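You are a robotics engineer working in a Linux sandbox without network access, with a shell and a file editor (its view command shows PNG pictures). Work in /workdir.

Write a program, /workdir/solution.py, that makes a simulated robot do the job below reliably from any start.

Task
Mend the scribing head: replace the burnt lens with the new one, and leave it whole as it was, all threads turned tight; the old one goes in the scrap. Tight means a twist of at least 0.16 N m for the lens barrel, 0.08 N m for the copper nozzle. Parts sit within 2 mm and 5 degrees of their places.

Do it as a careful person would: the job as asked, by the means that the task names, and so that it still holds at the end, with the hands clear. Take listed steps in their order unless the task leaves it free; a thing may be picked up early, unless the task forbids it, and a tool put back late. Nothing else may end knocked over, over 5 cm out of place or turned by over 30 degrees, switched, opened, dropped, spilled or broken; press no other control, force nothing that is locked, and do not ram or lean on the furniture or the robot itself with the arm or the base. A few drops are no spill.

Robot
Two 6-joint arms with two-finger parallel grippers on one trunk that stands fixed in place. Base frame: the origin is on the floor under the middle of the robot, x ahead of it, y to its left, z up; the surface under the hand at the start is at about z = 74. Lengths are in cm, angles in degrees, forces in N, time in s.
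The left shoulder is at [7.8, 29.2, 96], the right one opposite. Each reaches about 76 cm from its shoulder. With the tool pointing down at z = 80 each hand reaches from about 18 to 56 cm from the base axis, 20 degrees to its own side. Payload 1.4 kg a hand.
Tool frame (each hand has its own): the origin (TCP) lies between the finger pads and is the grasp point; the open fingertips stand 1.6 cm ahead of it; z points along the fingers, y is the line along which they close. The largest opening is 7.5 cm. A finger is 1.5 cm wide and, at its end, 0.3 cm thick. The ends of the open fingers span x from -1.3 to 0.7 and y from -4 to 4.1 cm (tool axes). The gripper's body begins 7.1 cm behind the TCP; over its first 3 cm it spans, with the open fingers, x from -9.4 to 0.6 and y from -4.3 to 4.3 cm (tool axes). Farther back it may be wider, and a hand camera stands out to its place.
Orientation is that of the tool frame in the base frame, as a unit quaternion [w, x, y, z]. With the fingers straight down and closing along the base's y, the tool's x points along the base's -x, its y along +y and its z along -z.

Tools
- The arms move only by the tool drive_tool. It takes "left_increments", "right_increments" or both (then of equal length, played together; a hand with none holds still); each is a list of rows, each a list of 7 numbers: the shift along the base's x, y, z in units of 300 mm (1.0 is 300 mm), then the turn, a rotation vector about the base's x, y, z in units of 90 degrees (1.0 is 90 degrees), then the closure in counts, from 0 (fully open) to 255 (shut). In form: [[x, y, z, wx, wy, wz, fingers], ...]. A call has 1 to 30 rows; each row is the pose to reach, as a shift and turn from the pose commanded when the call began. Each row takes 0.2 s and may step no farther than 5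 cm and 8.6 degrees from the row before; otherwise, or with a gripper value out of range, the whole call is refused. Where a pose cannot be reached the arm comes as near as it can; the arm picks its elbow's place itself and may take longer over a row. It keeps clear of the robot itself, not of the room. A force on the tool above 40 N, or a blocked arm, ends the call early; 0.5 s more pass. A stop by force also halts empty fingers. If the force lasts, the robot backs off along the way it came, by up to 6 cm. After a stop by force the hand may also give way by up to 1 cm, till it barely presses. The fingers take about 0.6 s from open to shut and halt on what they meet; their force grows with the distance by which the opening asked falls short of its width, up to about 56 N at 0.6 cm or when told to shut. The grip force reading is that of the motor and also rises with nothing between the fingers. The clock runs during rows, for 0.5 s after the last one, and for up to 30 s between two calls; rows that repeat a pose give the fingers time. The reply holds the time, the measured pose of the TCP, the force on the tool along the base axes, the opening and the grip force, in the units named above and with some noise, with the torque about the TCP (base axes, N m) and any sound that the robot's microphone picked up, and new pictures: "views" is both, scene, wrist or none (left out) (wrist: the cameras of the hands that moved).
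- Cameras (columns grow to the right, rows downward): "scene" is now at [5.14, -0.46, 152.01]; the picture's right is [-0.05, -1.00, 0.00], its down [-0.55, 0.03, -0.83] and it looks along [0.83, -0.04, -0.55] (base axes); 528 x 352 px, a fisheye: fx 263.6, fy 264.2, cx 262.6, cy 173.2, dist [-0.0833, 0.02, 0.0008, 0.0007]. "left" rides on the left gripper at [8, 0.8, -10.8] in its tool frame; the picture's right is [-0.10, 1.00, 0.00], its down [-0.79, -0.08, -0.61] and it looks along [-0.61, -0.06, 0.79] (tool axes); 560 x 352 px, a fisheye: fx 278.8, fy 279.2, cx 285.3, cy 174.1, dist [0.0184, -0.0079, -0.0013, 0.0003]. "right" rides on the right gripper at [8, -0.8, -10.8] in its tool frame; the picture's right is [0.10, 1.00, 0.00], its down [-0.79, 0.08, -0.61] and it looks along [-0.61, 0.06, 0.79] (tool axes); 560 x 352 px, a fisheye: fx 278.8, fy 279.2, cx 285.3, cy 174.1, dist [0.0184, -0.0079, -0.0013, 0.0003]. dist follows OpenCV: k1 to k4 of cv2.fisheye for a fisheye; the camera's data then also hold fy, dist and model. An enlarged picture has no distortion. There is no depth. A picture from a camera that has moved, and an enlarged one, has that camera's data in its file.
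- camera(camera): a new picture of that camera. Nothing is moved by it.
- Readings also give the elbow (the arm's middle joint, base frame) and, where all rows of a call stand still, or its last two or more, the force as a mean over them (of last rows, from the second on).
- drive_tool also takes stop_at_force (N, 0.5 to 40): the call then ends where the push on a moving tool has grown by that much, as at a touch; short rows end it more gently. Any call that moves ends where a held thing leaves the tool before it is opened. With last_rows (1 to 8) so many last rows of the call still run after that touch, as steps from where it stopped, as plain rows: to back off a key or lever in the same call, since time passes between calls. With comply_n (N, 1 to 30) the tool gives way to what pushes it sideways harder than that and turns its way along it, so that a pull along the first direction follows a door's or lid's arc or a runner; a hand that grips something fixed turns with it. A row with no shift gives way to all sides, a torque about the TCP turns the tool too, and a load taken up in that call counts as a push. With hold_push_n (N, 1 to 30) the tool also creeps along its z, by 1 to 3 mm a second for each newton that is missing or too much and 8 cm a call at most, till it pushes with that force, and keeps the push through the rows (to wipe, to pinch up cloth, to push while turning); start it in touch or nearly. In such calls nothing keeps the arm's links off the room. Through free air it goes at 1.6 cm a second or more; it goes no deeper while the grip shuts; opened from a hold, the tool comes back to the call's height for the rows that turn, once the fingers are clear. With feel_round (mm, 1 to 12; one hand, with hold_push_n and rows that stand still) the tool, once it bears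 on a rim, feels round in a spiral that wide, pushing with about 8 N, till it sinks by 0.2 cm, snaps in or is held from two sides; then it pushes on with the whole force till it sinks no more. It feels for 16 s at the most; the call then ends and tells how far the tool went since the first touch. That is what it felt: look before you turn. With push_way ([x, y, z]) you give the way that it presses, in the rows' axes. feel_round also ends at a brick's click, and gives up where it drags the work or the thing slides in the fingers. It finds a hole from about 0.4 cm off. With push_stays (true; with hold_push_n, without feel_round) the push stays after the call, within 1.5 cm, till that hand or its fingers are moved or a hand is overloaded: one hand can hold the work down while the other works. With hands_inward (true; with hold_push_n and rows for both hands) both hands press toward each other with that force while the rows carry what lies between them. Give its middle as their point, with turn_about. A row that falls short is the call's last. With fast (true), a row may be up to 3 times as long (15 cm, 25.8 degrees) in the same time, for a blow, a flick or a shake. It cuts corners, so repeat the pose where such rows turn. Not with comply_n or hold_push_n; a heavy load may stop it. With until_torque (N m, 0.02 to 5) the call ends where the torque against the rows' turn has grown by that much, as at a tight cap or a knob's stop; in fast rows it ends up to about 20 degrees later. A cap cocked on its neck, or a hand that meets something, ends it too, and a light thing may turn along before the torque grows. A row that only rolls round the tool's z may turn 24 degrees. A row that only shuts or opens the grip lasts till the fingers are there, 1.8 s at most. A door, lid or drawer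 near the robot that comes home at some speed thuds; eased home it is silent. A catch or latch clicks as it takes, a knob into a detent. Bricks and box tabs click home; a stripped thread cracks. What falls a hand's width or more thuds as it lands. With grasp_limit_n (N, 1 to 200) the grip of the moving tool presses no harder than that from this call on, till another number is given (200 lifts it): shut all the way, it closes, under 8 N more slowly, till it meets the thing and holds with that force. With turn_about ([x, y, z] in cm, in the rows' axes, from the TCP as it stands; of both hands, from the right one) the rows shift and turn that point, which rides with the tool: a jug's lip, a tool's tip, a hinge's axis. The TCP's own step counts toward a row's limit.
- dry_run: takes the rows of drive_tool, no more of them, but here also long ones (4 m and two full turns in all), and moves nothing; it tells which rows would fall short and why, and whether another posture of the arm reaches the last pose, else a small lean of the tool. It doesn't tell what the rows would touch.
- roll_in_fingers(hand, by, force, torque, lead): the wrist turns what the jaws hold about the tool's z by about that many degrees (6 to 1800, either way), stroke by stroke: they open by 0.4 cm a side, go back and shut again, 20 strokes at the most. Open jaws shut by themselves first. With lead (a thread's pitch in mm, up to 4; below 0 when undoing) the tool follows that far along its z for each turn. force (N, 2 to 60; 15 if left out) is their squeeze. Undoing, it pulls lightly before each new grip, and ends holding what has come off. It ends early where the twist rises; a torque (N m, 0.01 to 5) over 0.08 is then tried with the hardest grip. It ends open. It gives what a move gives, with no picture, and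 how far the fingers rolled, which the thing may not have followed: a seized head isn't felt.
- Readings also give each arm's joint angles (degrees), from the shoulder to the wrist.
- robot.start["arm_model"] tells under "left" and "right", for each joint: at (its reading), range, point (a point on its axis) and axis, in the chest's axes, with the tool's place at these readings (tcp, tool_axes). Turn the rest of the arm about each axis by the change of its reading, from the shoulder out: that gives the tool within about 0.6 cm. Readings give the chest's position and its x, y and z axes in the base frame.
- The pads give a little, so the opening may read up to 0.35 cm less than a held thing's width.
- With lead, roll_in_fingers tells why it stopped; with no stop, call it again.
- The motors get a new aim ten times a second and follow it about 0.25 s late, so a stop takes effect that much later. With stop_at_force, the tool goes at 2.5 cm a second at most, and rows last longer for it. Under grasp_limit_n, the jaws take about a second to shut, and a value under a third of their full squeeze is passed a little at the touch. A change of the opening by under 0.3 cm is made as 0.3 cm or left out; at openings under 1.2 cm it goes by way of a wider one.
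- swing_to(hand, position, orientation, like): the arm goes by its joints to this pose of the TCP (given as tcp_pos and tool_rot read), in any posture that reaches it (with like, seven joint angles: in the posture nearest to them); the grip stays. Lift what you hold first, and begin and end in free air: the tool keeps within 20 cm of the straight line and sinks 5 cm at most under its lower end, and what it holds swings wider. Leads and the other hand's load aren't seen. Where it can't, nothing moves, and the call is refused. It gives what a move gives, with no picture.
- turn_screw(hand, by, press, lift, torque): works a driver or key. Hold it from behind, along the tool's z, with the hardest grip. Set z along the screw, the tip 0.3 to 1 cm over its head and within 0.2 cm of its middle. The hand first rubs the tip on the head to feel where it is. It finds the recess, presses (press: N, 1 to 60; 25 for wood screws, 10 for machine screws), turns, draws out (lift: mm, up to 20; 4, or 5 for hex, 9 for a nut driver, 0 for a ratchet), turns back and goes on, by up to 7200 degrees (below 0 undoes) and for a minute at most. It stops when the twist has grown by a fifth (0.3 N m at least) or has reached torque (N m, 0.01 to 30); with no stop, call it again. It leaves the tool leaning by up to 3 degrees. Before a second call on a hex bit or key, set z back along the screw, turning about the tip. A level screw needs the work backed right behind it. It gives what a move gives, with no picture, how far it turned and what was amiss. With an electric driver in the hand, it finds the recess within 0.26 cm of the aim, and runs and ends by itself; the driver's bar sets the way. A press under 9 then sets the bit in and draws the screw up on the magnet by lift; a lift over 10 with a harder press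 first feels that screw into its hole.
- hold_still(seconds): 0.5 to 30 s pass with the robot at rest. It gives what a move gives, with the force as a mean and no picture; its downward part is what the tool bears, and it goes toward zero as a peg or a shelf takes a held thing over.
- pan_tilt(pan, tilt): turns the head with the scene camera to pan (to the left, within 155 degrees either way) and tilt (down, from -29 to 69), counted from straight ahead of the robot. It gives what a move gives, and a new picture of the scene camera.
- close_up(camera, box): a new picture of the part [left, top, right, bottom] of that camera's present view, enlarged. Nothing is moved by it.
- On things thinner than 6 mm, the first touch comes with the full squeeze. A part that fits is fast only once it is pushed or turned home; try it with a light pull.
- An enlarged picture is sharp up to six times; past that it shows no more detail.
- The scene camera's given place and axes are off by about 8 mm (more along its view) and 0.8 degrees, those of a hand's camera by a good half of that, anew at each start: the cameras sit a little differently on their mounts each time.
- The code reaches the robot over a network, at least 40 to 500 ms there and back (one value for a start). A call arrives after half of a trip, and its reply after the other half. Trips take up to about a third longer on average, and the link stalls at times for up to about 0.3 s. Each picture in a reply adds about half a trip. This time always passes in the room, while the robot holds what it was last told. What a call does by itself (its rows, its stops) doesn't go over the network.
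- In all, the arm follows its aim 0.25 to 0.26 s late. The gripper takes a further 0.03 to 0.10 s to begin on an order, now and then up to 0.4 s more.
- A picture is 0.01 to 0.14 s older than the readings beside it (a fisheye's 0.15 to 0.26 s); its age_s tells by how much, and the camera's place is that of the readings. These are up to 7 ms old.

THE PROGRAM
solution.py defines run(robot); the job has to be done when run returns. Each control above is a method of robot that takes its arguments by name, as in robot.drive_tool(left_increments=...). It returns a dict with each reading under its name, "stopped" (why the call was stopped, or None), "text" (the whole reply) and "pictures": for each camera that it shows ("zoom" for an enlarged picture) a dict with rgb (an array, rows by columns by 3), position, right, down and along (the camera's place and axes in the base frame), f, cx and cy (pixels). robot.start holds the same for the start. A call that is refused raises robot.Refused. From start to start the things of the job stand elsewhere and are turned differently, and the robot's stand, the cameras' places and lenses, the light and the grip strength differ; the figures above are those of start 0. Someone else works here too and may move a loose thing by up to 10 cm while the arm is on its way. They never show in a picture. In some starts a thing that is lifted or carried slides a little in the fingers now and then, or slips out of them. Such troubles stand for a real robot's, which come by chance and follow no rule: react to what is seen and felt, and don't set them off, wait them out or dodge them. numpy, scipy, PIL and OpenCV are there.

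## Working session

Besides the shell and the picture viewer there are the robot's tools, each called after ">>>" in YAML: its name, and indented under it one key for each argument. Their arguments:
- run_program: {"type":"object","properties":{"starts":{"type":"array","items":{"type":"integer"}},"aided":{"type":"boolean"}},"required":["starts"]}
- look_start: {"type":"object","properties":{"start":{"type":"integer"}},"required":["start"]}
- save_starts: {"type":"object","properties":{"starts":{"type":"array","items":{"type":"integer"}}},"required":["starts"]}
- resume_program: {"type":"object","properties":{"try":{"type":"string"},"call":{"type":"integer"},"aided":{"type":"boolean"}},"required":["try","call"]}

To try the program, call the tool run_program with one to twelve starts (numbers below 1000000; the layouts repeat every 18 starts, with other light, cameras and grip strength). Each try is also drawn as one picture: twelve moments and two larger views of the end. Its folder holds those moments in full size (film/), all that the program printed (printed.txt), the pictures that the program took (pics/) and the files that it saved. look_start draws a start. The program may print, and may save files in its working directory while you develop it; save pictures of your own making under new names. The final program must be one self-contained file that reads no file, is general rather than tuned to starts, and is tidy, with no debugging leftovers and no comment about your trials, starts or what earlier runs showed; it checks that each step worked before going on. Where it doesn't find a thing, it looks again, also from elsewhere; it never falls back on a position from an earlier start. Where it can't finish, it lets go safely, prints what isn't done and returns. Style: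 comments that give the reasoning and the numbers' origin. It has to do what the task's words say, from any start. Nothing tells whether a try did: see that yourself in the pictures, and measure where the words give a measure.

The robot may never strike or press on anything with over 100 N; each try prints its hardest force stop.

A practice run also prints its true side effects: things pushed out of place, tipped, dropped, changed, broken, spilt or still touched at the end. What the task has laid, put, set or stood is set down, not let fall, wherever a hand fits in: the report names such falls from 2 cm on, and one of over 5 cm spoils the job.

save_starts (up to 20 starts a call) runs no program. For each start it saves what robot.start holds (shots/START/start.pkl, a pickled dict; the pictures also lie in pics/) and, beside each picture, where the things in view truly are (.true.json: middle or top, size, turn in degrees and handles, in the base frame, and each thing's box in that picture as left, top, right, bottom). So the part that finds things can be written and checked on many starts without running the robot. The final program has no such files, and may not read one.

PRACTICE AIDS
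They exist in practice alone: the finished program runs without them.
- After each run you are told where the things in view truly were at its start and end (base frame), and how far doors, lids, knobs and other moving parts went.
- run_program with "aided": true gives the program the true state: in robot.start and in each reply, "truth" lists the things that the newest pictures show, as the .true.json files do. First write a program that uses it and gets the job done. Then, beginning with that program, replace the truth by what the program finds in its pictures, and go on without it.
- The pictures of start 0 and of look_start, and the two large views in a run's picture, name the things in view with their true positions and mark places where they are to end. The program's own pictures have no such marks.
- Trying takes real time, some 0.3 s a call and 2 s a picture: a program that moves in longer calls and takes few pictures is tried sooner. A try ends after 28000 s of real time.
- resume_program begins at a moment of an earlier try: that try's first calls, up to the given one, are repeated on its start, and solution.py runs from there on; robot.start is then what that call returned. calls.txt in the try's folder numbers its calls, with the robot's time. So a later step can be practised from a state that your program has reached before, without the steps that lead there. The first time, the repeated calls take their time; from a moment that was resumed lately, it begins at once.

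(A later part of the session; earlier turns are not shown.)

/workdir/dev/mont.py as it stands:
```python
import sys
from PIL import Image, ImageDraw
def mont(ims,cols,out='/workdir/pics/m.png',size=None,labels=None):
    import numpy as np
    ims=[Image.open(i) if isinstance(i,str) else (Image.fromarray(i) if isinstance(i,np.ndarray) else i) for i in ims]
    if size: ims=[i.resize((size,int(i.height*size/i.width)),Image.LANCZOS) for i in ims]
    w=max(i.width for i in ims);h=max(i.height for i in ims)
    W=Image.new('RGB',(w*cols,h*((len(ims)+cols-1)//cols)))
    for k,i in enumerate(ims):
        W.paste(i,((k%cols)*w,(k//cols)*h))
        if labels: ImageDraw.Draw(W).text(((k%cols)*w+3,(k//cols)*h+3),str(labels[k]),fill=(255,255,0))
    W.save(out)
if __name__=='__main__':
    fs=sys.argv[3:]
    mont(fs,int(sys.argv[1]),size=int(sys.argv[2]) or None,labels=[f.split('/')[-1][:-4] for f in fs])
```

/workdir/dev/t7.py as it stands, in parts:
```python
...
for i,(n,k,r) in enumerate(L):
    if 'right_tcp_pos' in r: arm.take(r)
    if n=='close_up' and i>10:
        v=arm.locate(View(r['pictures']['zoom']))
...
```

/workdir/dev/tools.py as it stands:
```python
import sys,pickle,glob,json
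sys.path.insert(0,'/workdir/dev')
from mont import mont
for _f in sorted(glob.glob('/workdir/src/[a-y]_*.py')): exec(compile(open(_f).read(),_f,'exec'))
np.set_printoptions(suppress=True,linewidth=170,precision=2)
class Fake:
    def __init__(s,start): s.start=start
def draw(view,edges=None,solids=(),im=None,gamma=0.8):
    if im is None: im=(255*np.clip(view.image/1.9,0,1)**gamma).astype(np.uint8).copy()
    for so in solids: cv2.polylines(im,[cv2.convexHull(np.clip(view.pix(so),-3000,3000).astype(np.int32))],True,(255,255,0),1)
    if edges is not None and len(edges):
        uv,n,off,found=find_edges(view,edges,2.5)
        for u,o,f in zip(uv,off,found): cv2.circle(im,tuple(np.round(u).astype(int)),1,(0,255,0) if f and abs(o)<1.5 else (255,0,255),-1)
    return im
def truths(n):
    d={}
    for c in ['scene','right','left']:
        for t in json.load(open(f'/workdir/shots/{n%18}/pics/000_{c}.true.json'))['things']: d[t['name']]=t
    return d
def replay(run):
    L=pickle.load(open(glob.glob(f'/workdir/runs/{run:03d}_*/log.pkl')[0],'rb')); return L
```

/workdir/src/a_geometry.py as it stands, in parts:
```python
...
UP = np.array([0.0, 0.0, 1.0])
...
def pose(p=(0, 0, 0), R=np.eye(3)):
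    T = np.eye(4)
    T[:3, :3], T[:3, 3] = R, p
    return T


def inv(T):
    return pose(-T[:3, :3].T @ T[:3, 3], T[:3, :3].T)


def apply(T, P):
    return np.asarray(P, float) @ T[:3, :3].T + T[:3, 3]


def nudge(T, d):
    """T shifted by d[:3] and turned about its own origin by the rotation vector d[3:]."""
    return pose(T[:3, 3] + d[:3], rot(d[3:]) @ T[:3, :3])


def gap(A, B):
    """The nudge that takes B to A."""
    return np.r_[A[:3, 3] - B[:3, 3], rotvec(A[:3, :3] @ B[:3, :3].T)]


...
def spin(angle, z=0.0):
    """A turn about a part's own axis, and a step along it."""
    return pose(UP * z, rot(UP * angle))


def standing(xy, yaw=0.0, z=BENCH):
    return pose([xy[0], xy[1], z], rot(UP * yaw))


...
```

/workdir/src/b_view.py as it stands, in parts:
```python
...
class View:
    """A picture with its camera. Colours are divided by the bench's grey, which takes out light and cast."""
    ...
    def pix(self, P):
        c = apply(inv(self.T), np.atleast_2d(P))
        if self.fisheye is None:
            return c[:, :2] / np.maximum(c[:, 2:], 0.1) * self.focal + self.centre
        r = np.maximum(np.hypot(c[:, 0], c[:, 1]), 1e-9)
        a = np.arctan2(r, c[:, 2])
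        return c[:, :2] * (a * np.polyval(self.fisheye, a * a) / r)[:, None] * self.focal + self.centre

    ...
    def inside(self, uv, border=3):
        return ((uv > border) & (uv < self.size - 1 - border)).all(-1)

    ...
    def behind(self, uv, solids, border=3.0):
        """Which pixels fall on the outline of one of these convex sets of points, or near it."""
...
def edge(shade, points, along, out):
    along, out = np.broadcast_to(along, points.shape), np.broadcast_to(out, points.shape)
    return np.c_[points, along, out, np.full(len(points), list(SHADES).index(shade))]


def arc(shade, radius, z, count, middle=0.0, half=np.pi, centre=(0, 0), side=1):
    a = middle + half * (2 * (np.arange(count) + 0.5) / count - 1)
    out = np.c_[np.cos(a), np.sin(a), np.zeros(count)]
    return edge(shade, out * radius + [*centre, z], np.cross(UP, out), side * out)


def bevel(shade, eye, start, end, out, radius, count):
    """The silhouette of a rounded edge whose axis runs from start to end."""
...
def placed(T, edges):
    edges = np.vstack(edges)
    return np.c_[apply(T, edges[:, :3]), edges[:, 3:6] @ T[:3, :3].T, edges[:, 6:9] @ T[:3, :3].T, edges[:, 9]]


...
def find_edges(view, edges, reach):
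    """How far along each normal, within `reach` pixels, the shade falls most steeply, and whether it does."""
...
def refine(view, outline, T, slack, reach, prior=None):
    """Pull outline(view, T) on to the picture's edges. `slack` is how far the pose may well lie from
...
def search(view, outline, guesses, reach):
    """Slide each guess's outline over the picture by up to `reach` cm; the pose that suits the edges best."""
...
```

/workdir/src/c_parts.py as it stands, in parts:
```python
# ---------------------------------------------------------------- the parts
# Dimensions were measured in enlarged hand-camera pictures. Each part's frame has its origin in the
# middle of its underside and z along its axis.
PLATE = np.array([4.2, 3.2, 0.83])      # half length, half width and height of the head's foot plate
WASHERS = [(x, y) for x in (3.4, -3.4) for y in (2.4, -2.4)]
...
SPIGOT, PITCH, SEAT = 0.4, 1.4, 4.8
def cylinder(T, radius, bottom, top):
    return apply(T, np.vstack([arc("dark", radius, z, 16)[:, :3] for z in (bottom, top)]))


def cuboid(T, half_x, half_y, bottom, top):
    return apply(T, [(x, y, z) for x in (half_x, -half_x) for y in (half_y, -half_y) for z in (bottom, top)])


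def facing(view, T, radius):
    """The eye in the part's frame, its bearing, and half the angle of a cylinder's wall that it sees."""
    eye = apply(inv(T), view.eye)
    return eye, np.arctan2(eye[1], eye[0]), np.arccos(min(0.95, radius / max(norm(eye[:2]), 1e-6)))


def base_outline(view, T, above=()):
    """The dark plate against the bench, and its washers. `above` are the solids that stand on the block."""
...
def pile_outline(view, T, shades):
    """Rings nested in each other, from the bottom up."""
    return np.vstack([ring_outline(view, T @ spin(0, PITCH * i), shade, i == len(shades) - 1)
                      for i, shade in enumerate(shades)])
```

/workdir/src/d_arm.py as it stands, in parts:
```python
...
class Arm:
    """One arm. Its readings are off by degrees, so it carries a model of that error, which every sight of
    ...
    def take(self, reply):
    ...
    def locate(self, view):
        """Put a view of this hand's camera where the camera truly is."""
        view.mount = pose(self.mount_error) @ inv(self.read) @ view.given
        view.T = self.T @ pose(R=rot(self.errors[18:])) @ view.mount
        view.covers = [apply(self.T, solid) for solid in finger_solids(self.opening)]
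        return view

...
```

>>> resume_program:
  try: "009_start2"
  call: 79
  aided: true

```text
start 2: the program ran to its end; ended at 258 s after 58 calls; force stops 0; side effects: lh lens is still touched; picture: runs/011_start2/film.png
truly, at the start (base frame, cm): scribing head middle [40.4, -15.5, 76.6], turned -141.0 degrees; lens middle [36.5, -33.1, 74.9], turned 148.0 degrees; lens barrel middle [40.4, -15.5, 82.7], turned -141.0 degrees; copper nozzle middle [40.4, -15.5, 87.5], turned -141.0 degrees; scrap top [42.3, 2.1, 74.4], turned 108.0 degrees; red hose plug middle [35.3, 36.8, 74.7], turned -180.0 degrees; green hose plug middle [31.1, 38.3, 74.7], turned -180.0 degrees; yellow hose plug middle [39.5, 38.3, 74.7], turned -180.0 degrees; lens coaster middle [43.5, -26.0, 74.3], turned -90.0 degrees; white hose plug middle [43.7, 36.8, 74.7], turned -180.0 degrees; blue hose plug middle [47.9, 38.3, 74.7], turned -180.0 degrees; leaflet middle [60.5, -12.2, 88.3], turned -94.0 degrees; scrap tray middle [42.3, 2.1, 75.1], turned -72.0 degrees
truly, at the end (base frame, cm): scribing head middle [39.6, -15.5, 76.6], turned -71.0 degrees; lens middle [39.8, -15.4, 82.1], turned -149.0 degrees; spacer ring middle [29.5, -7.2, 74.9], turned -72.0 degrees; cover window middle [29.5, -7.2, 76.3], turned -72.0 degrees; gas ring middle [29.5, -7.2, 77.7], turned -72.0 degrees; lens barrel middle [30.2, -24.6, 78.4], turned -159.0 degrees; copper nozzle middle [30.2, -24.6, 83.2], turned -159.0 degrees; burnt lens middle [40.7, 0.3, 75.3], turned -22.0 degrees; scrap top [42.3, 2.1, 74.4], turned 108.0 degrees; lens coaster middle [43.5, -26.0, 74.3], turned -90.0 degrees; leaflet middle [60.5, -12.2, 88.3], turned -94.0 degrees;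 scrap tray middle [42.3, 2.1, 75.1], turned -72.0 degrees; red hose plug middle [35.3, 36.8, 74.7], turned -180.0 degrees; green hose plug middle [31.1, 38.3, 74.7], turned -180.0 degrees; yellow hose plug middle [39.5, 38.3, 74.7], turned -180.0 degrees; white hose plug middle [43.7, 36.8, 74.7], turned -180.0 degrees
TRUE lens barrel [30.2, -24.6, 78.4] [4.7, 4.7, 8.9] yaw -159.0 tilt 0 [74.0, 82.8]
     TRUE burnt lens [39.9, -15.7, 82.3] [3.5, 3.5, 1.8] yaw -72.0 tilt 1 [81.4, 83.3]
     TRUE lens coaster [43.5, -26.0, 74.3] [6.4, 6.4, 0.6] yaw -90.0 tilt 0 [74.0, 74.6]
     TRUE gas ring [29.5, -7.2, 77.7] [3.5, 3.5, 1.8] yaw -72.0 tilt 0 [76.8, 78.6]
    pile ['brass'] [ 0.05 -0.32  0.26 -0.87  0.94 -0.  ] 0.89 [0.01 0.01 0.01 0.2  0.18 0.01]
     TRUE scribing head [39.6, -15.5, 76.6] [8.4, 6.4, 5.2] yaw -71.0 tilt 0 [74.0, 79.2]
     TRUE lens [36.5, -33.1, 74.9] [3.5, 3.5, 1.8] yaw 148.0 tilt 0 [74.0, 75.8]
     TRUE spacer ring [29.5, -7.2, 74.9] [3.5, 3.5, 1.8] yaw -72.0 tilt 0 [74.0, 75.8]
     TRUE cover window [29.5, -7.2, 76.3] [3.5, 3.5, 1.8] yaw -72.0 tilt 0 [75.4, 77.2]
     TRUE lens barrel [30.2, -24.6, 78.4] [4.7, 4.7, 8.9] yaw -159.0 tilt 0 [74.0, 82.8]
     TRUE burnt lens [40.7, 0.3, 75.3] [3.5, 3.5, 1.8] yaw -22.0 tilt 0 [74.4, 76.2]
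     TRUE lens coaster [43.5, -26.0, 74.3] [6.4, 6.4, 0.6] yaw -90.0 tilt 0 [74.0, 74.6]
     TRUE gas ring [29.5, -7.2, 77.7] [3.5, 3.5, 1.8] yaw -72.0 tilt 0 [76.8, 78.6]
    base [0.02 0.17 0.05 0.27 0.09 0.04] 0.96
    pile ['brass'] [ 0.07  0.12 -0.22  0.47  0.93 -0.  ] 0.81 [0.01 0.01 0.02 0.34 0.26 0.01]
    pile ['brass'] [ 0.08  0.08 -0.21  0.22  0.39 -0.  ] 0.75 [0.01 0.01 0.01 0.22 0.24 0.01]
[52]  t 249.3 T [ 37.62 -32.93  76.5 ] hd -69.9 lag [ 0.23 -0.08  0.3   0.81  0.28  0.1 ] F [-0.41  0.    0.27] M [ 0.03 -0.04  0.01] open 3.38 g 12.8 stop None ['stops so far: 2, the hardest at 40 N']
    pile ['brass'] [ 0.    0.01  0.06  0.48  0.43 -0.  ] 0.83 [0.01 0.01 0.01 0.14 0.18 0.01]
    pile ['brass'] [-0.02  0.06  0.06 -0.    0.29 -0.  ] 0.8 [0.01 0.   0.01 0.19 0.12 0.01]
    base [ 0.03 -0.25 -0.05 -0.29 -0.13 -0.19] 0.91
     TRUE scribing head [39.6, -15.5, 76.6] [8.4, 6.4, 5.2] yaw -71.0 tilt 0 [74.0, 79.2]
     TRUE lens [39.8, -15.4, 82.1] [3.5, 3.5, 1.8] yaw -149.0 tilt 1 [81.2, 83.0]
     TRUE spacer ring [29.5, -7.2, 74.9] [3.5, 3.5, 1.8] yaw -72.0 tilt 0 [74.0, 75.8]
     TRUE cover window [29.5, -7.2, 76.3] [3.5, 3.5, 1.8] yaw -72.0 tilt 0 [75.4, 77.2]
     TRUE lens barrel [30.2, -24.6, 78.4] [4.7, 4.7, 8.9] yaw -159.0 tilt 0 [74.0, 82.8]
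     TRUE burnt lens [40.7, 0.3, 75.3] [3.5, 3.5, 1.8] yaw -22.0 tilt 0 [74.4, 76.2]
     TRUE lens coaster [43.5, -26.0, 74.3] [6.4, 6.4, 0.6] yaw -90.0 tilt 0 [74.0, 74.6]
     TRUE gas ring [29.5, -7.2, 77.7] [3.5, 3.5, 1.8] yaw -72.0 tilt 0 [76.8, 78.6]
```

```bash
cd /workdir; cat runs/011*/printed.txt | cut -c1-170 | grep -v -e coaster -e barrel; ls runs/011_start2/pics/*zoom.png | wc -l
```

```text
    base [ 0.2  -0.05 -0.06 -0.63 -0.64 -0.69] 0.94
    pile ['white', 'red', 'blue'] [ 0.01  0.02 -0.08 -0.11  0.36  0.  ] 0.93 [0.01 0.   0.01 0.08 0.1  0.01]
[11]  t 192.7 T [ 40.99 -15.6   82.54] hd -17.0 lag [ 0.33 -0.14  0.27  0.59  0.73  0.28] F [-0.5 -0.5  0.4] M [0.   0.04 0.  ] open 5.98 g 0.0 stop None ['stops so far: 
    pile ['white', 'red', 'blue'] [ 0.03  0.03 -0.   -0.13  0.39  0.  ] 0.96 [0.01 0.   0.   0.07 0.06 0.01]
[14]  t 197.5 T [ 41.1  -15.6   82.47] hd -17.2 lag [ 0.4  -0.17  0.2   0.4   0.86  0.03] F [-0.1   0.12 -0.05] M [ 0.02  0.03 -0.01] open 3.46 g 10.5 stop None ['stops s
    pile ['white', 'red', 'blue'] [-0.   -0.06  0.06  0.49 -0.23 -0.  ] 0.97 [0.01 0.   0.01 0.09 0.06 0.01]
     TRUE scribing head [39.6, -15.5, 76.6] [8.4, 6.4, 5.2] yaw -71.0 tilt 0 [74.0, 79.2]
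     TRUE lens [36.5, -33.1, 74.9] [3.5, 3.5, 1.8] yaw 148.0 tilt 0 [74.0, 75.8]
     TRUE spacer ring [39.7, -15.6, 81.1] [3.5, 3.5, 1.8] yaw -72.0 tilt 0 [80.2, 82.0]
     TRUE cover window [39.7, -15.6, 82.5] [3.5, 3.5, 1.8] yaw -71.0 tilt 0 [81.6, 83.4]
     TRUE burnt lens [39.6, -15.5, 79.7] [3.5, 3.5, 1.8] yaw -71.0 tilt 0 [78.8, 80.6]
     TRUE gas ring [39.7, -15.6, 83.9] [3.5, 3.5, 1.8] yaw -71.0 tilt 0 [83.0, 84.8]
[16]  t 199.9 T [ 41.43 -15.82  85.01] hd -17.3 lag [ 0.32 -0.21  0.05  0.1   0.8  -0.14] F [-0.2  0.1 -2.2] M [-0.01 -0.02  0.  ] open 3.46 g 10.7 stop None ['stops so f
    pile ['white', 'red', 'blue'] [ 0.02  0.01 -0.01 -0.    0.08  0.  ] 0.96 [0.01 0.   0.01 0.09 0.06 0.01]
    base [ 0.02  0.02  0.03  0.19  0.16 -0.02] 0.93
     TRUE scribing head [39.6, -15.5, 76.6] [8.4, 6.4, 5.2] yaw -71.0 tilt 0 [74.0, 79.2]
     TRUE lens [36.5, -33.1, 74.9] [3.5, 3.5, 1.8] yaw 148.0 tilt 0 [74.0, 75.8]
     TRUE spacer ring [40.0, -15.8, 83.6] [3.5, 3.5, 1.8] yaw -72.0 tilt 1 [82.7, 84.5]
     TRUE cover window [40.0, -15.8, 85.0] [3.5, 3.5, 1.8] yaw -72.0 tilt 1 [84.1, 85.9]
     TRUE burnt lens [39.7, -15.5, 79.7] [3.5, 3.5, 1.8] yaw -72.0 tilt 0 [78.8, 80.6]
     TRUE gas ring [40.0, -15.8, 86.4] [3.5, 3.5, 1.8] yaw -72.0 tilt 1 [85.5, 87.3]
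    pile ['white', 'red', 'blue'] [-0.   -0.01 -0.05  0.01  0.05  0.  ] 0.94 [0.01 0.   0.01 0.09 0.07 0.01]
[22]  t 207.3 T [30.97 -7.12 76.46] hd -17.1 lag [ 0.21 -0.19  0.25  0.19  0.92  0.18] F [-1.9 -2.   1. ] M [ 0.   -0.03 -0.04] open 3.46 g 11.2 stop None ['stops so far:
    pile ['white', 'red', 'blue'] [-0.12 -0.03 -0.04  0.14  0.26  0.  ] 0.91 [0.01 0.   0.01 0.07 0.07 0.01]
     TRUE scribing head [39.6, -15.5, 76.6] [8.4, 6.4, 5.2] yaw -71.0 tilt 0 [74.0, 79.2]
     TRUE lens [36.5, -33.1, 74.9] [3.5, 3.5, 1.8] yaw 148.0 tilt 0 [74.0, 75.8]
     TRUE spacer ring [29.5, -7.2, 74.9] [3.5, 3.5, 1.8] yaw -72.0 tilt 0 [74.0, 75.8]
     TRUE cover window [29.5, -7.2, 76.3] [3.5, 3.5, 1.8] yaw -72.0 tilt 0 [75.4, 77.2]
     TRUE burnt lens [39.7, -15.5, 79.7] [3.5, 3.5, 1.8] yaw -72.0 tilt 0 [78.8, 80.6]
     TRUE gas ring [29.5, -7.2, 77.7] [3.5, 3.5, 1.8] yaw -72.0 tilt 0 [76.8, 78.6]
    pile ['white', 'red', 'blue'] [-0.19 -0.1  -0.07  0.13  0.18  0.  ] 0.89 [0.01 0.   0.01 0.07 0.09 0.01]
    base [-0.02  0.13  0.01  0.44  0.54  0.22] 0.97
    pile ['brass'] [-0.2  -0.04  0.15 -0.92 -2.07  0.  ] 0.61 [0.01 0.01 0.01 0.34 0.16 0.01]
[31]  t 218.1 T [ 40.96 -15.52  81.24] hd -7.4 lag [ 0.34 -0.12  0.27  0.28  0.75 -0.09] F [0.82 0.52 0.37] M [-0.01  0.    0.01] open 3.42 g 14.4 stop None ['stops so fa
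    pile ['brass'] [ 0.12 -0.07 -0.03  0.3   0.24 -0.  ] 0.66 [0.02 0.   0.01 0.29 0.25 0.01]
    base [ 0.06 -0.04  0.06  0.02 -0.1  -0.15] 0.92
     TRUE scribing head [39.6, -15.5, 76.6] [8.4, 6.4, 5.2] yaw -71.0 tilt 0 [74.0, 79.2]
     TRUE lens [36.5, -33.1, 74.9] [3.5, 3.5, 1.8] yaw 148.0 tilt 0 [74.0, 75.8]
     TRUE spacer ring [29.5, -7.2, 74.9] [3.5, 3.5, 1.8] yaw -72.0 tilt 0 [74.0, 75.8]
     TRUE cover window [29.5, -7.2, 76.3] [3.5, 3.5, 1.8] yaw -72.0 tilt 0 [75.4, 77.2]
     TRUE burnt lens [39.9, -15.7, 82.3] [3.5, 3.5, 1.8] yaw -72.0 tilt 1 [81.4, 83.3]
     TRUE gas ring [29.5, -7.2, 77.7] [3.5, 3.5, 1.8] yaw -72.0 tilt 0 [76.8, 78.6]
    pile ['brass'] [ 0.05 -0.32  0.26 -0.87  0.94 -0.  ] 0.89 [0.01 0.01 0.01 0.2  0.18 0.01]
     TRUE scribing head [39.6, -15.5, 76.6] [8.4, 6.4, 5.2] yaw -71.0 tilt 0 [74.0, 79.2]
     TRUE lens [36.5, -33.1, 74.9] [3.5, 3.5, 1.8] yaw 148.0 tilt 0 [74.0, 75.8]
     TRUE spacer ring [29.5, -7.2, 74.9] [3.5, 3.5, 1.8] yaw -72.0 tilt 0 [74.0, 75.8]
     TRUE cover window [29.5, -7.2, 76.3] [3.5, 3.5, 1.8] yaw -72.0 tilt 0 [75.4, 77.2]
     TRUE burnt lens [40.7, 0.3, 75.3] [3.5, 3.5, 1.8] yaw -22.0 tilt 0 [74.4, 76.2]
     TRUE gas ring [29.5, -7.2, 77.7] [3.5, 3.5, 1.8] yaw -72.0 tilt 0 [76.8, 78.6]
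    base [0.02 0.17 0.05 0.27 0.09 0.04] 0.96
    pile ['brass'] [ 0.07  0.12 -0.22  0.47  0.93 -0.  ] 0.81 [0.01 0.01 0.02 0.34 0.26 0.01]
    pile ['brass'] [ 0.08  0.08 -0.21  0.22  0.39 -0.  ] 0.75 [0.01 0.01 0.01 0.22 0.24 0.01]
[52]  t 249.3 T [ 37.62 -32.93  76.5 ] hd -69.9 lag [ 0.23 -0.08  0.3   0.81  0.28  0.1 ] F [-0.41  0.    0.27] M [ 0.03 -0.04  0.01] open 3.38 g 12.8 stop None ['stops s
    pile ['brass'] [ 0.    0.01  0.06  0.48  0.43 -0.  ] 0.83 [0.01 0.01 0.01 0.14 0.18 0.01]
    pile ['brass'] [-0.02  0.06  0.06 -0.    0.29 -0.  ] 0.8 [0.01 0.   0.01 0.19 0.12 0.01]
    base [ 0.03 -0.25 -0.05 -0.29 -0.13 -0.19] 0.91
     TRUE scribing head [39.6, -15.5, 76.6] [8.4, 6.4, 5.2] yaw -71.0 tilt 0 [74.0, 79.2]
     TRUE lens [39.8, -15.4, 82.1] [3.5, 3.5, 1.8] yaw -149.0 tilt 1 [81.2, 83.0]
     TRUE spacer ring [29.5, -7.2, 74.9] [3.5, 3.5, 1.8] yaw -72.0 tilt 0 [74.0, 75.8]
     TRUE cover window [29.5, -7.2, 76.3] [3.5, 3.5, 1.8] yaw -72.0 tilt 0 [75.4, 77.2]
     TRUE burnt lens [40.7, 0.3, 75.3] [3.5, 3.5, 1.8] yaw -22.0 tilt 0 [74.4, 76.2]
     TRUE gas ring [29.5, -7.2, 77.7] [3.5, 3.5, 1.8] yaw -72.0 tilt 0 [76.8, 78.6]
23
```

```bash
cd /workdir; python3 dev/mont.py 4 480 $(ls runs/011_start2/pics/*zoom.png | sed -n '3p;5p;6p;9p;11p;12p;13p;14p;15p;18p;19p;22p')
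```

```text
(no output)
```

View /workdir/pics/m.png

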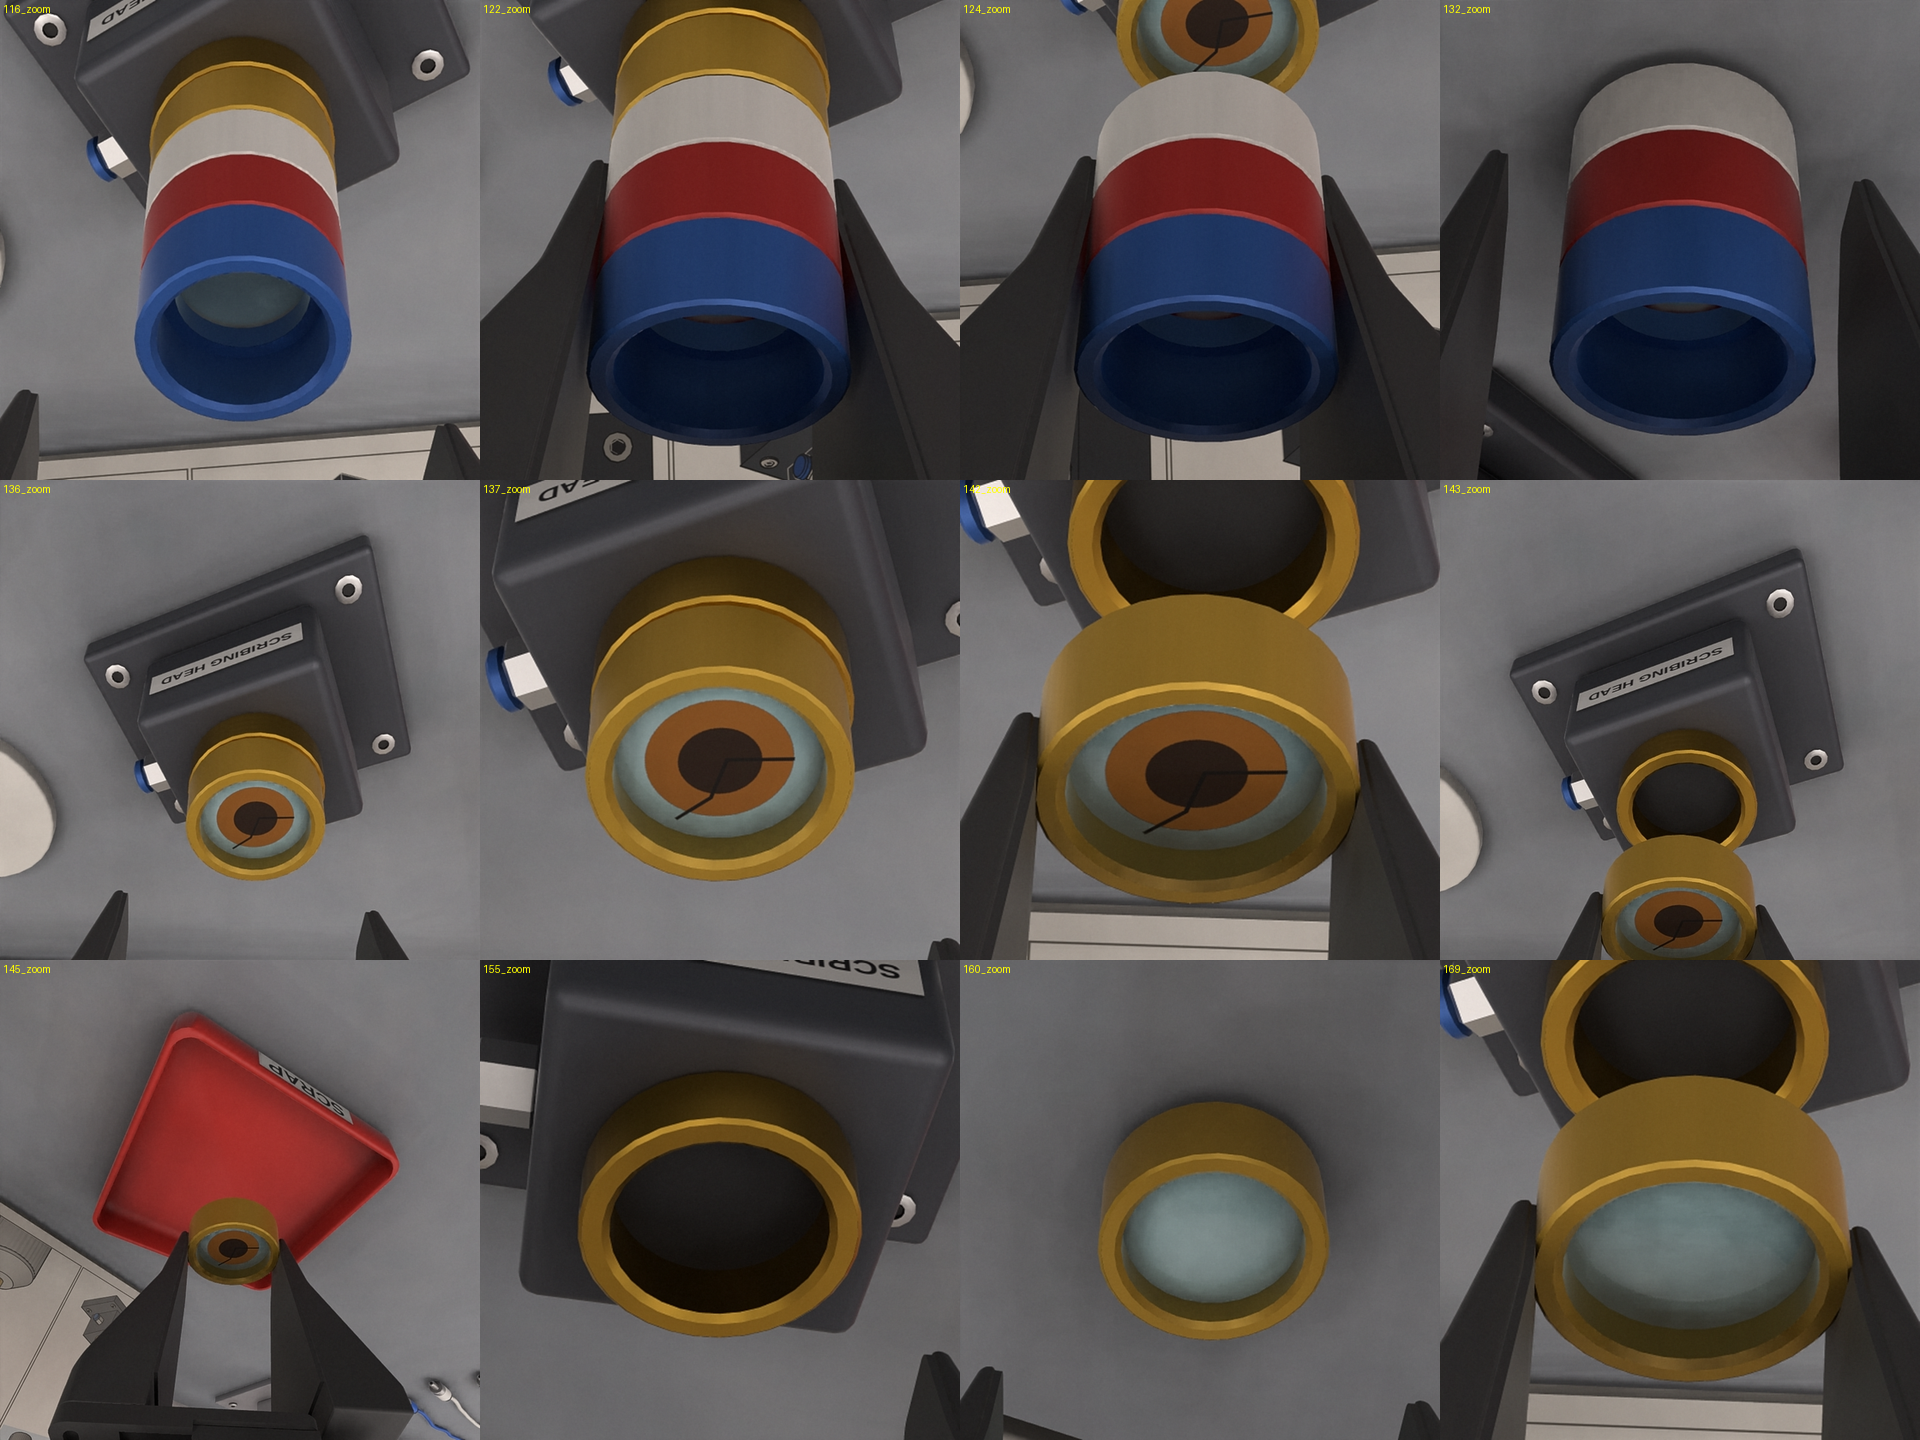

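```bash
cd /workdir/dev; cat > t8.py <<'EOF'
from tools import *
from scipy.optimize import least_squares
L0=replay(7)
arm=Arm(Fake(L0[0][2]),'right'); arm.mount_error=np.array([0.58,-0.28,-0.98])
arm.errors=np.array([0,-0.93,0.86,-3.17,0.26,4.11,-0.21,0.01,-0.06,-0.03,0.01,-0.04,0,0.01,0.03,0.09,-0.25,0,-0.45,0.5,0.01])
H=standing([40.8,-15.5],-71.5)
D=dict(low_r=1.73,side_r=1.745,far_r=1.73,far_z=1.78,mouth_r=1.52,mouth_z=1.8,cmouth_r=1.5,col_r=1.8,col_far=1.78,col_z=4.2,block=2.3,btop=4.2,col_mouth=1.52,col_top=5.2,col_near=1.78,near_r=1.73,near_z=1.77)
def model(v,B,P,S,d):
    global BLOCK,BLOCK_TOP
    BLOCK,BLOCK_TOP=d['block'],d['btop']
    eye=apply(inv(B),v.eye); E=[]; r=.12
    for out in np.array([(1,0,0),(-1,0,0),(0,1,0),(0,-1,0)],float):
        along=np.cross(UP,out); middle,half=out*(PLATE-r),along*(PLATE-r)
        middle=middle+UP*(r-0.03 if (eye-middle)@out>0 else PLATE[2]-r)
        E.append(('plate',placed(B,[bevel('dark',eye,middle-half,middle+half,out,r,24)])))
        middle,half=out*(BLOCK-r)+UP*(BLOCK_TOP-r),along*(BLOCK-r)
        if (eye-middle)@out<0: E.append(('block',placed(B,[bevel('dark',eye,middle-half,middle+half,out,r,16)])))
    for c in WASHERS: E.append(('plate',placed(B,[arc("dark",0.164,1.02,8,centre=c),arc("light",0.34,0.99,12,centre=c)])))
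    _,b,h=facing(v,B,1.8)
    E.append(('colfoot',placed(B,[arc('brass',d['col_r'],d['col_z'],24,b,.9*h)])))
    for out in arc('brass',1,0,2,b,2*h)[:,:3]: E.append(('colside',placed(B,[edge('brass',d['col_r']*out+np.outer(np.linspace(4.35,5.05,6),UP),UP,out)])))
    if not S:
        E.append(('colfar',placed(B,[arc('brass',d['col_far'],d['col_top']-.02,28,b+np.pi,.95*(np.pi-h))])))
        E.append(('colmouth',placed(B,[arc('brass',d['col_mouth'],d['col_top'],16,b,1.1,side=-1)])))
        E.append(('colnear',placed(B,[arc('light',d['col_near'],d['col_top']-.03,16,b,1.1)])))
    for i,s in enumerate(S):
        T=P@spin(0,PITCH*i); _,b,h=facing(v,T,1.75)
        if s!='brass': E.append(('low',placed(T,[arc(s,d['low_r'],0.42,24,b,.92*h)])))
        for out in arc(s,1,0,2,b,2*h)[:,:3]: E.append(('side',placed(T,[edge(s,d['side_r']*out+np.outer(np.linspace(.6,1.6,6),UP),UP,out)])))
        if i==len(S)-1:
            E.append(('far',placed(T,[arc(s,d['far_r'],d['far_z'],28,b+np.pi,.95*(np.pi-h))])))
            E.append(('mouth',placed(T,[arc(s,d['mouth_r'],d['mouth_z'],16,b,1.0,side=-1)])))
            E.append(('near',placed(T,[arc('light',d['near_r'],d['near_z'],16,b,1.0)])))
    return np.vstack([e for _,e in E]),np.concatenate([[k]*len(e) for k,e in E])
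items=[]
full=['brass','white','red','blue']
for run,sel in ((10,None),(11,None)):
    z=0
    for i,(n,k,r) in enumerate(replay(run)):
        if 'right_tcp_pos' in r: arm.take(r)
        if n=='close_up':
            z+=1
            S={10:{3:full,4:full,5:full,6:full,7:full},11:{1:full,2:full,3:full,11:['brass'],12:['brass'],17:[],18:[]}}[run].get(z)
            if S is None: continue
            v=arm.locate(View(r['pictures']['zoom']))
            o=lambda v,T:np.vstack([base_outline(v,T,[cylinder(T,1.8,4.2,5.2+1.4*len(S))])]+([pile_outline(v,T@spin(0,SEAT),S)] if S else []))
            B=refine(v,o,search(v,o,[H],.8),[1,1,.1,.5,.5,1],.3).T
            items.append([v,S,B,np.zeros(2),(run,z)])
keys=[k for k in D if k not in('side_r','cmouth_r')]; D0=dict(D)
for it in range(3):
    obs=[]
    for v,S,B,off,tag in items:
        E,K=model(v,B,pose([*off,0])@B@spin(0,SEAT),S,D)
        uv,n,o,f=find_edges(v,E,[7,4,3][it]); col=cylinder(B,1.8,4.2,5.2+1.4*len(S))
        ok=f&v.inside(uv)&~v.behind(uv,v.covers)
        ok&=~(np.isin(K,['plate','block'])&v.behind(uv,[col]))&~((K=='plate')&v.behind(uv,[cuboid(B,2.35,2.35,.8,4.2)]))&~((K=='block')&v.behind(uv,[cuboid(B,4.2,3.2,0,.83)]))
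        obs.append((uv+n*o[:,None],n,ok,K))
    def res(x,split=False):
        d=dict(D); d.update(zip(keys,x[:len(keys)])); out=[]; y=x[len(keys):].reshape(-1,8)
        for (v,S,B,off,tag),(p,n,ok,K),q in zip(items,obs,y):
            B2=nudge(B,q[:6]); E,_=model(v,B2,pose([*(off+q[6:]),0])@B2@spin(0,SEAT),S,d)
            out.append(((v.pix(E[:,:3])-p)*n).sum(1)[ok])
        if split: return out
        return np.r_[np.concatenate(out),[(d[k]-D0[k])/.05 for k in keys],y[:,6:].ravel()/.1]
    x0=np.r_[[D[k] for k in keys],np.zeros(8*len(items))]
    from scipy.sparse import lil_matrix
    r0=res(x0,True); sp=lil_matrix((len(res(x0)),len(x0))); sp[:,:len(keys)]=1; a=0
    for j,r in enumerate(r0): sp[a:a+len(r),len(keys)+8*j:len(keys)+8*j+8]=1; a+=len(r)
    for j in range(len(items)):
        for c in (0,1): sp[a+len(keys)+2*j+c,len(keys)+8*j+6+c]=1
    r=least_squares(res,x0,loss='cauchy',f_scale=.6,jac_sparsity=sp,x_scale=np.r_[[.02]*len(keys),[.02,.02,.02,.2,.2,.2,.02,.02]*len(items)],max_nfev=15)
    out=res(r.x,True); D.update(zip(keys,r.x))
    for itx,q in zip(items,r.x[len(keys):].reshape(-1,8)): itx[2]=nudge(itx[2],q[:6]); itx[3]=itx[3]+q[6:]
    print({k:round(float(v),3) for k,v in D.items()})
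for itx,o,(p,n,ok,K) in zip(items,out,obs):
    print(itx[4],gap(itx[2],H),itx[3],{str(k):(round(float(np.median(o[K[ok]==k])),1),round(float(np.mean(np.abs(o[K[ok]==k])<1)),1)) for k in np.unique(K[ok])})
mont([draw(v,model(v,B,pose([*off,0])@B@spin(0,SEAT),S,D)[0]) for v,S,B,off,t in [items[k] for k in (7,9,11)]],3)
EOF
time python3 t8.py
```

```text
{'low_r': 1.731, 'side_r': 1.745, 'far_r': 1.718, 'far_z': 1.777, 'mouth_r': 1.501, 'mouth_z': 1.809, 'cmouth_r': 1.5, 'col_r': 1.796, 'col_far': 1.776, 'col_z': 4.192, 'block': 2.309, 'btop': 4.206, 'col_mouth': 1.523, 'col_top': 5.193, 'col_near': 1.783, 'near_r': 1.755, 'near_z': 1.76}
{'low_r': 1.731, 'side_r': 1.745, 'far_r': 1.716, 'far_z': 1.776, 'mouth_r': 1.497, 'mouth_z': 1.806, 'cmouth_r': 1.5, 'col_r': 1.797, 'col_far': 1.772, 'col_z': 4.188, 'block': 2.314, 'btop': 4.208, 'col_mouth': 1.522, 'col_top': 5.19, 'col_near': 1.785, 'near_r': 1.755, 'near_z': 1.757}
{'low_r': 1.732, 'side_r': 1.745, 'far_r': 1.715, 'far_z': 1.775, 'mouth_r': 1.495, 'mouth_z': 1.802, 'cmouth_r': 1.5, 'col_r': 1.798, 'col_far': 1.771, 'col_z': 4.186, 'block': 2.318, 'btop': 4.21, 'col_mouth': 1.522, 'col_top': 5.188, 'col_near': 1.786, 'near_r': 1.754, 'near_z': 1.755}
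(10, 3) [-0.03  0.05  0.02  0.12  0.54  0.02] [ 0.   -0.01] {'block': (-1.9, 0.0), 'colfoot': (-0.1, 0.8), 'colside': (-0.2, 0.8), 'far': (0.3, 1.0), 'low': (0.1, 1.0), 'mouth': (-1.5, 0.2), 'near': (-0.1, 1.0), 'plate': (0.0, 1.0), 'side': (-0.4, 0.7)}
(10, 4) [-0.03  0.06  0.03  0.11  0.42  0.03] [ 0.02 -0.01] {'colfoot': (-0.7, 0.7), 'colside': (0.0, 0.5), 'far': (0.1, 0.7), 'low': (-0.1, 1.0), 'mouth': (0.1, 1.0), 'near': (0.5, 0.9), 'plate': (-0.0, 1.0), 'side': (-0.1, 0.8)}
(10, 5) [-0.01 -0.07 -0.06 -0.31  0.2   0.05] [0. 0.] {'block': (-1.1, 0.4), 'colfoot': (-0.1, 1.0), 'colside': (0.1, 0.8), 'far': (0.6, 1.0), 'low': (0.2, 1.0), 'mouth': (0.2, 1.0), 'near': (-0.3, 1.0), 'plate': (-0.1, 1.0), 'side': (0.2, 0.8)}
(10, 6) [ 0.04 -0.11 -0.14 -0.4   0.24 -0.14] [ 0.01 -0.  ] {'block': (-2.9, 0.0), 'colfoot': (-1.2, 0.3), 'colside': (-0.1, 0.6), 'far': (-0.3, 0.8), 'low': (-0.1, 0.9), 'mouth': (0.0, 0.9), 'near': (-0.0, 1.0), 'plate': (-0.2, 0.8), 'side': (-0.4, 0.6)}
(10, 7) [ 0.26 -0.05 -0.08 -0.43  0.01 -0.45] [ 0. -0.] {'block': (-0.0, 0.9), 'colfoot': (0.1, 1.0), 'colside': (0.5, 0.8), 'far': (-0.1, 1.0), 'low': (-0.0, 1.0), 'mouth': (1.8, 0.0), 'near': (1.2, 0.2), 'plate': (-0.1, 0.8), 'side': (0.1, 0.8)}
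(11, 1) [ 0.1  -0.05 -0.08 -0.24  0.03 -0.07] [-0. -0.] {'block': (-1.4, 0.0), 'colfoot': (-0.0, 1.0), 'colside': (-0.0, 0.8), 'far': (0.1, 0.9), 'low': (-0.1, 0.9), 'mouth': (-0.4, 0.8), 'near': (0.0, 1.0), 'plate': (-0.0, 0.9), 'side': (-0.2, 0.8)}
(11, 2) [ 0.07 -0.03 -0.03 -0.17 -0.05  0.01] [-0.   -0.01] {'block': (-1.9, 0.0), 'colfoot': (-0.0, 1.0), 'colside': (0.4, 0.7), 'far': (1.2, 0.3), 'low': (-0.1, 1.0), 'mouth': (-0.2, 0.8), 'near': (0.1, 1.0), 'plate': (-0.1, 0.9), 'side': (-0.0, 0.8)}
(11, 3) [ 0.12  0.01 -0.12 -0.09  0.18 -1.42] [-0. -0.] {'block': (-0.0, 1.0), 'colfoot': (0.4, 1.0), 'colside': (0.0, 0.8), 'far': (-0.3, 1.0), 'low': (0.1, 0.9), 'mouth': (0.9, 0.6), 'near': (-0.5, 1.0), 'plate': (-0.1, 1.0), 'side': (-0.1, 0.8)}
(11, 11) [-0.07  0.1   0.12  0.46 -0.73  0.33] [0.01 0.  ] {'block': (-2.0, 0.0), 'colfoot': (2.8, 0.0), 'colside': (0.8, 0.6), 'far': (0.0, 1.0), 'plate': (0.1, 0.9), 'side': (2.6, 0.2)}
(11, 12) [-0.15  0.04 -0.11 -0.12  0.09 -0.59] [-0. -0.] {'far': (-1.1, 0.0), 'plate': (-0.0, 0.7), 'side': (-0.3, 0.6)}
(11, 17) [ 0.05  0.23  0.05  0.07 -0.11  0.06] [0. 0.] {'block': (1.3, 0.0), 'colfar': (0.6, 0.4), 'colfoot': (0.3, 1.0), 'colmouth': (0.0, 0.9), 'colnear': (-2.9, 0.0), 'colside': (0.6, 0.6), 'plate': (-0.2, 1.0)}
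(11, 18) [0. 0. 0. 0. 0. 0.] [0. 0.] {}
real	2m12.627s
user	2m10.966s
sys	0m1.139s
```

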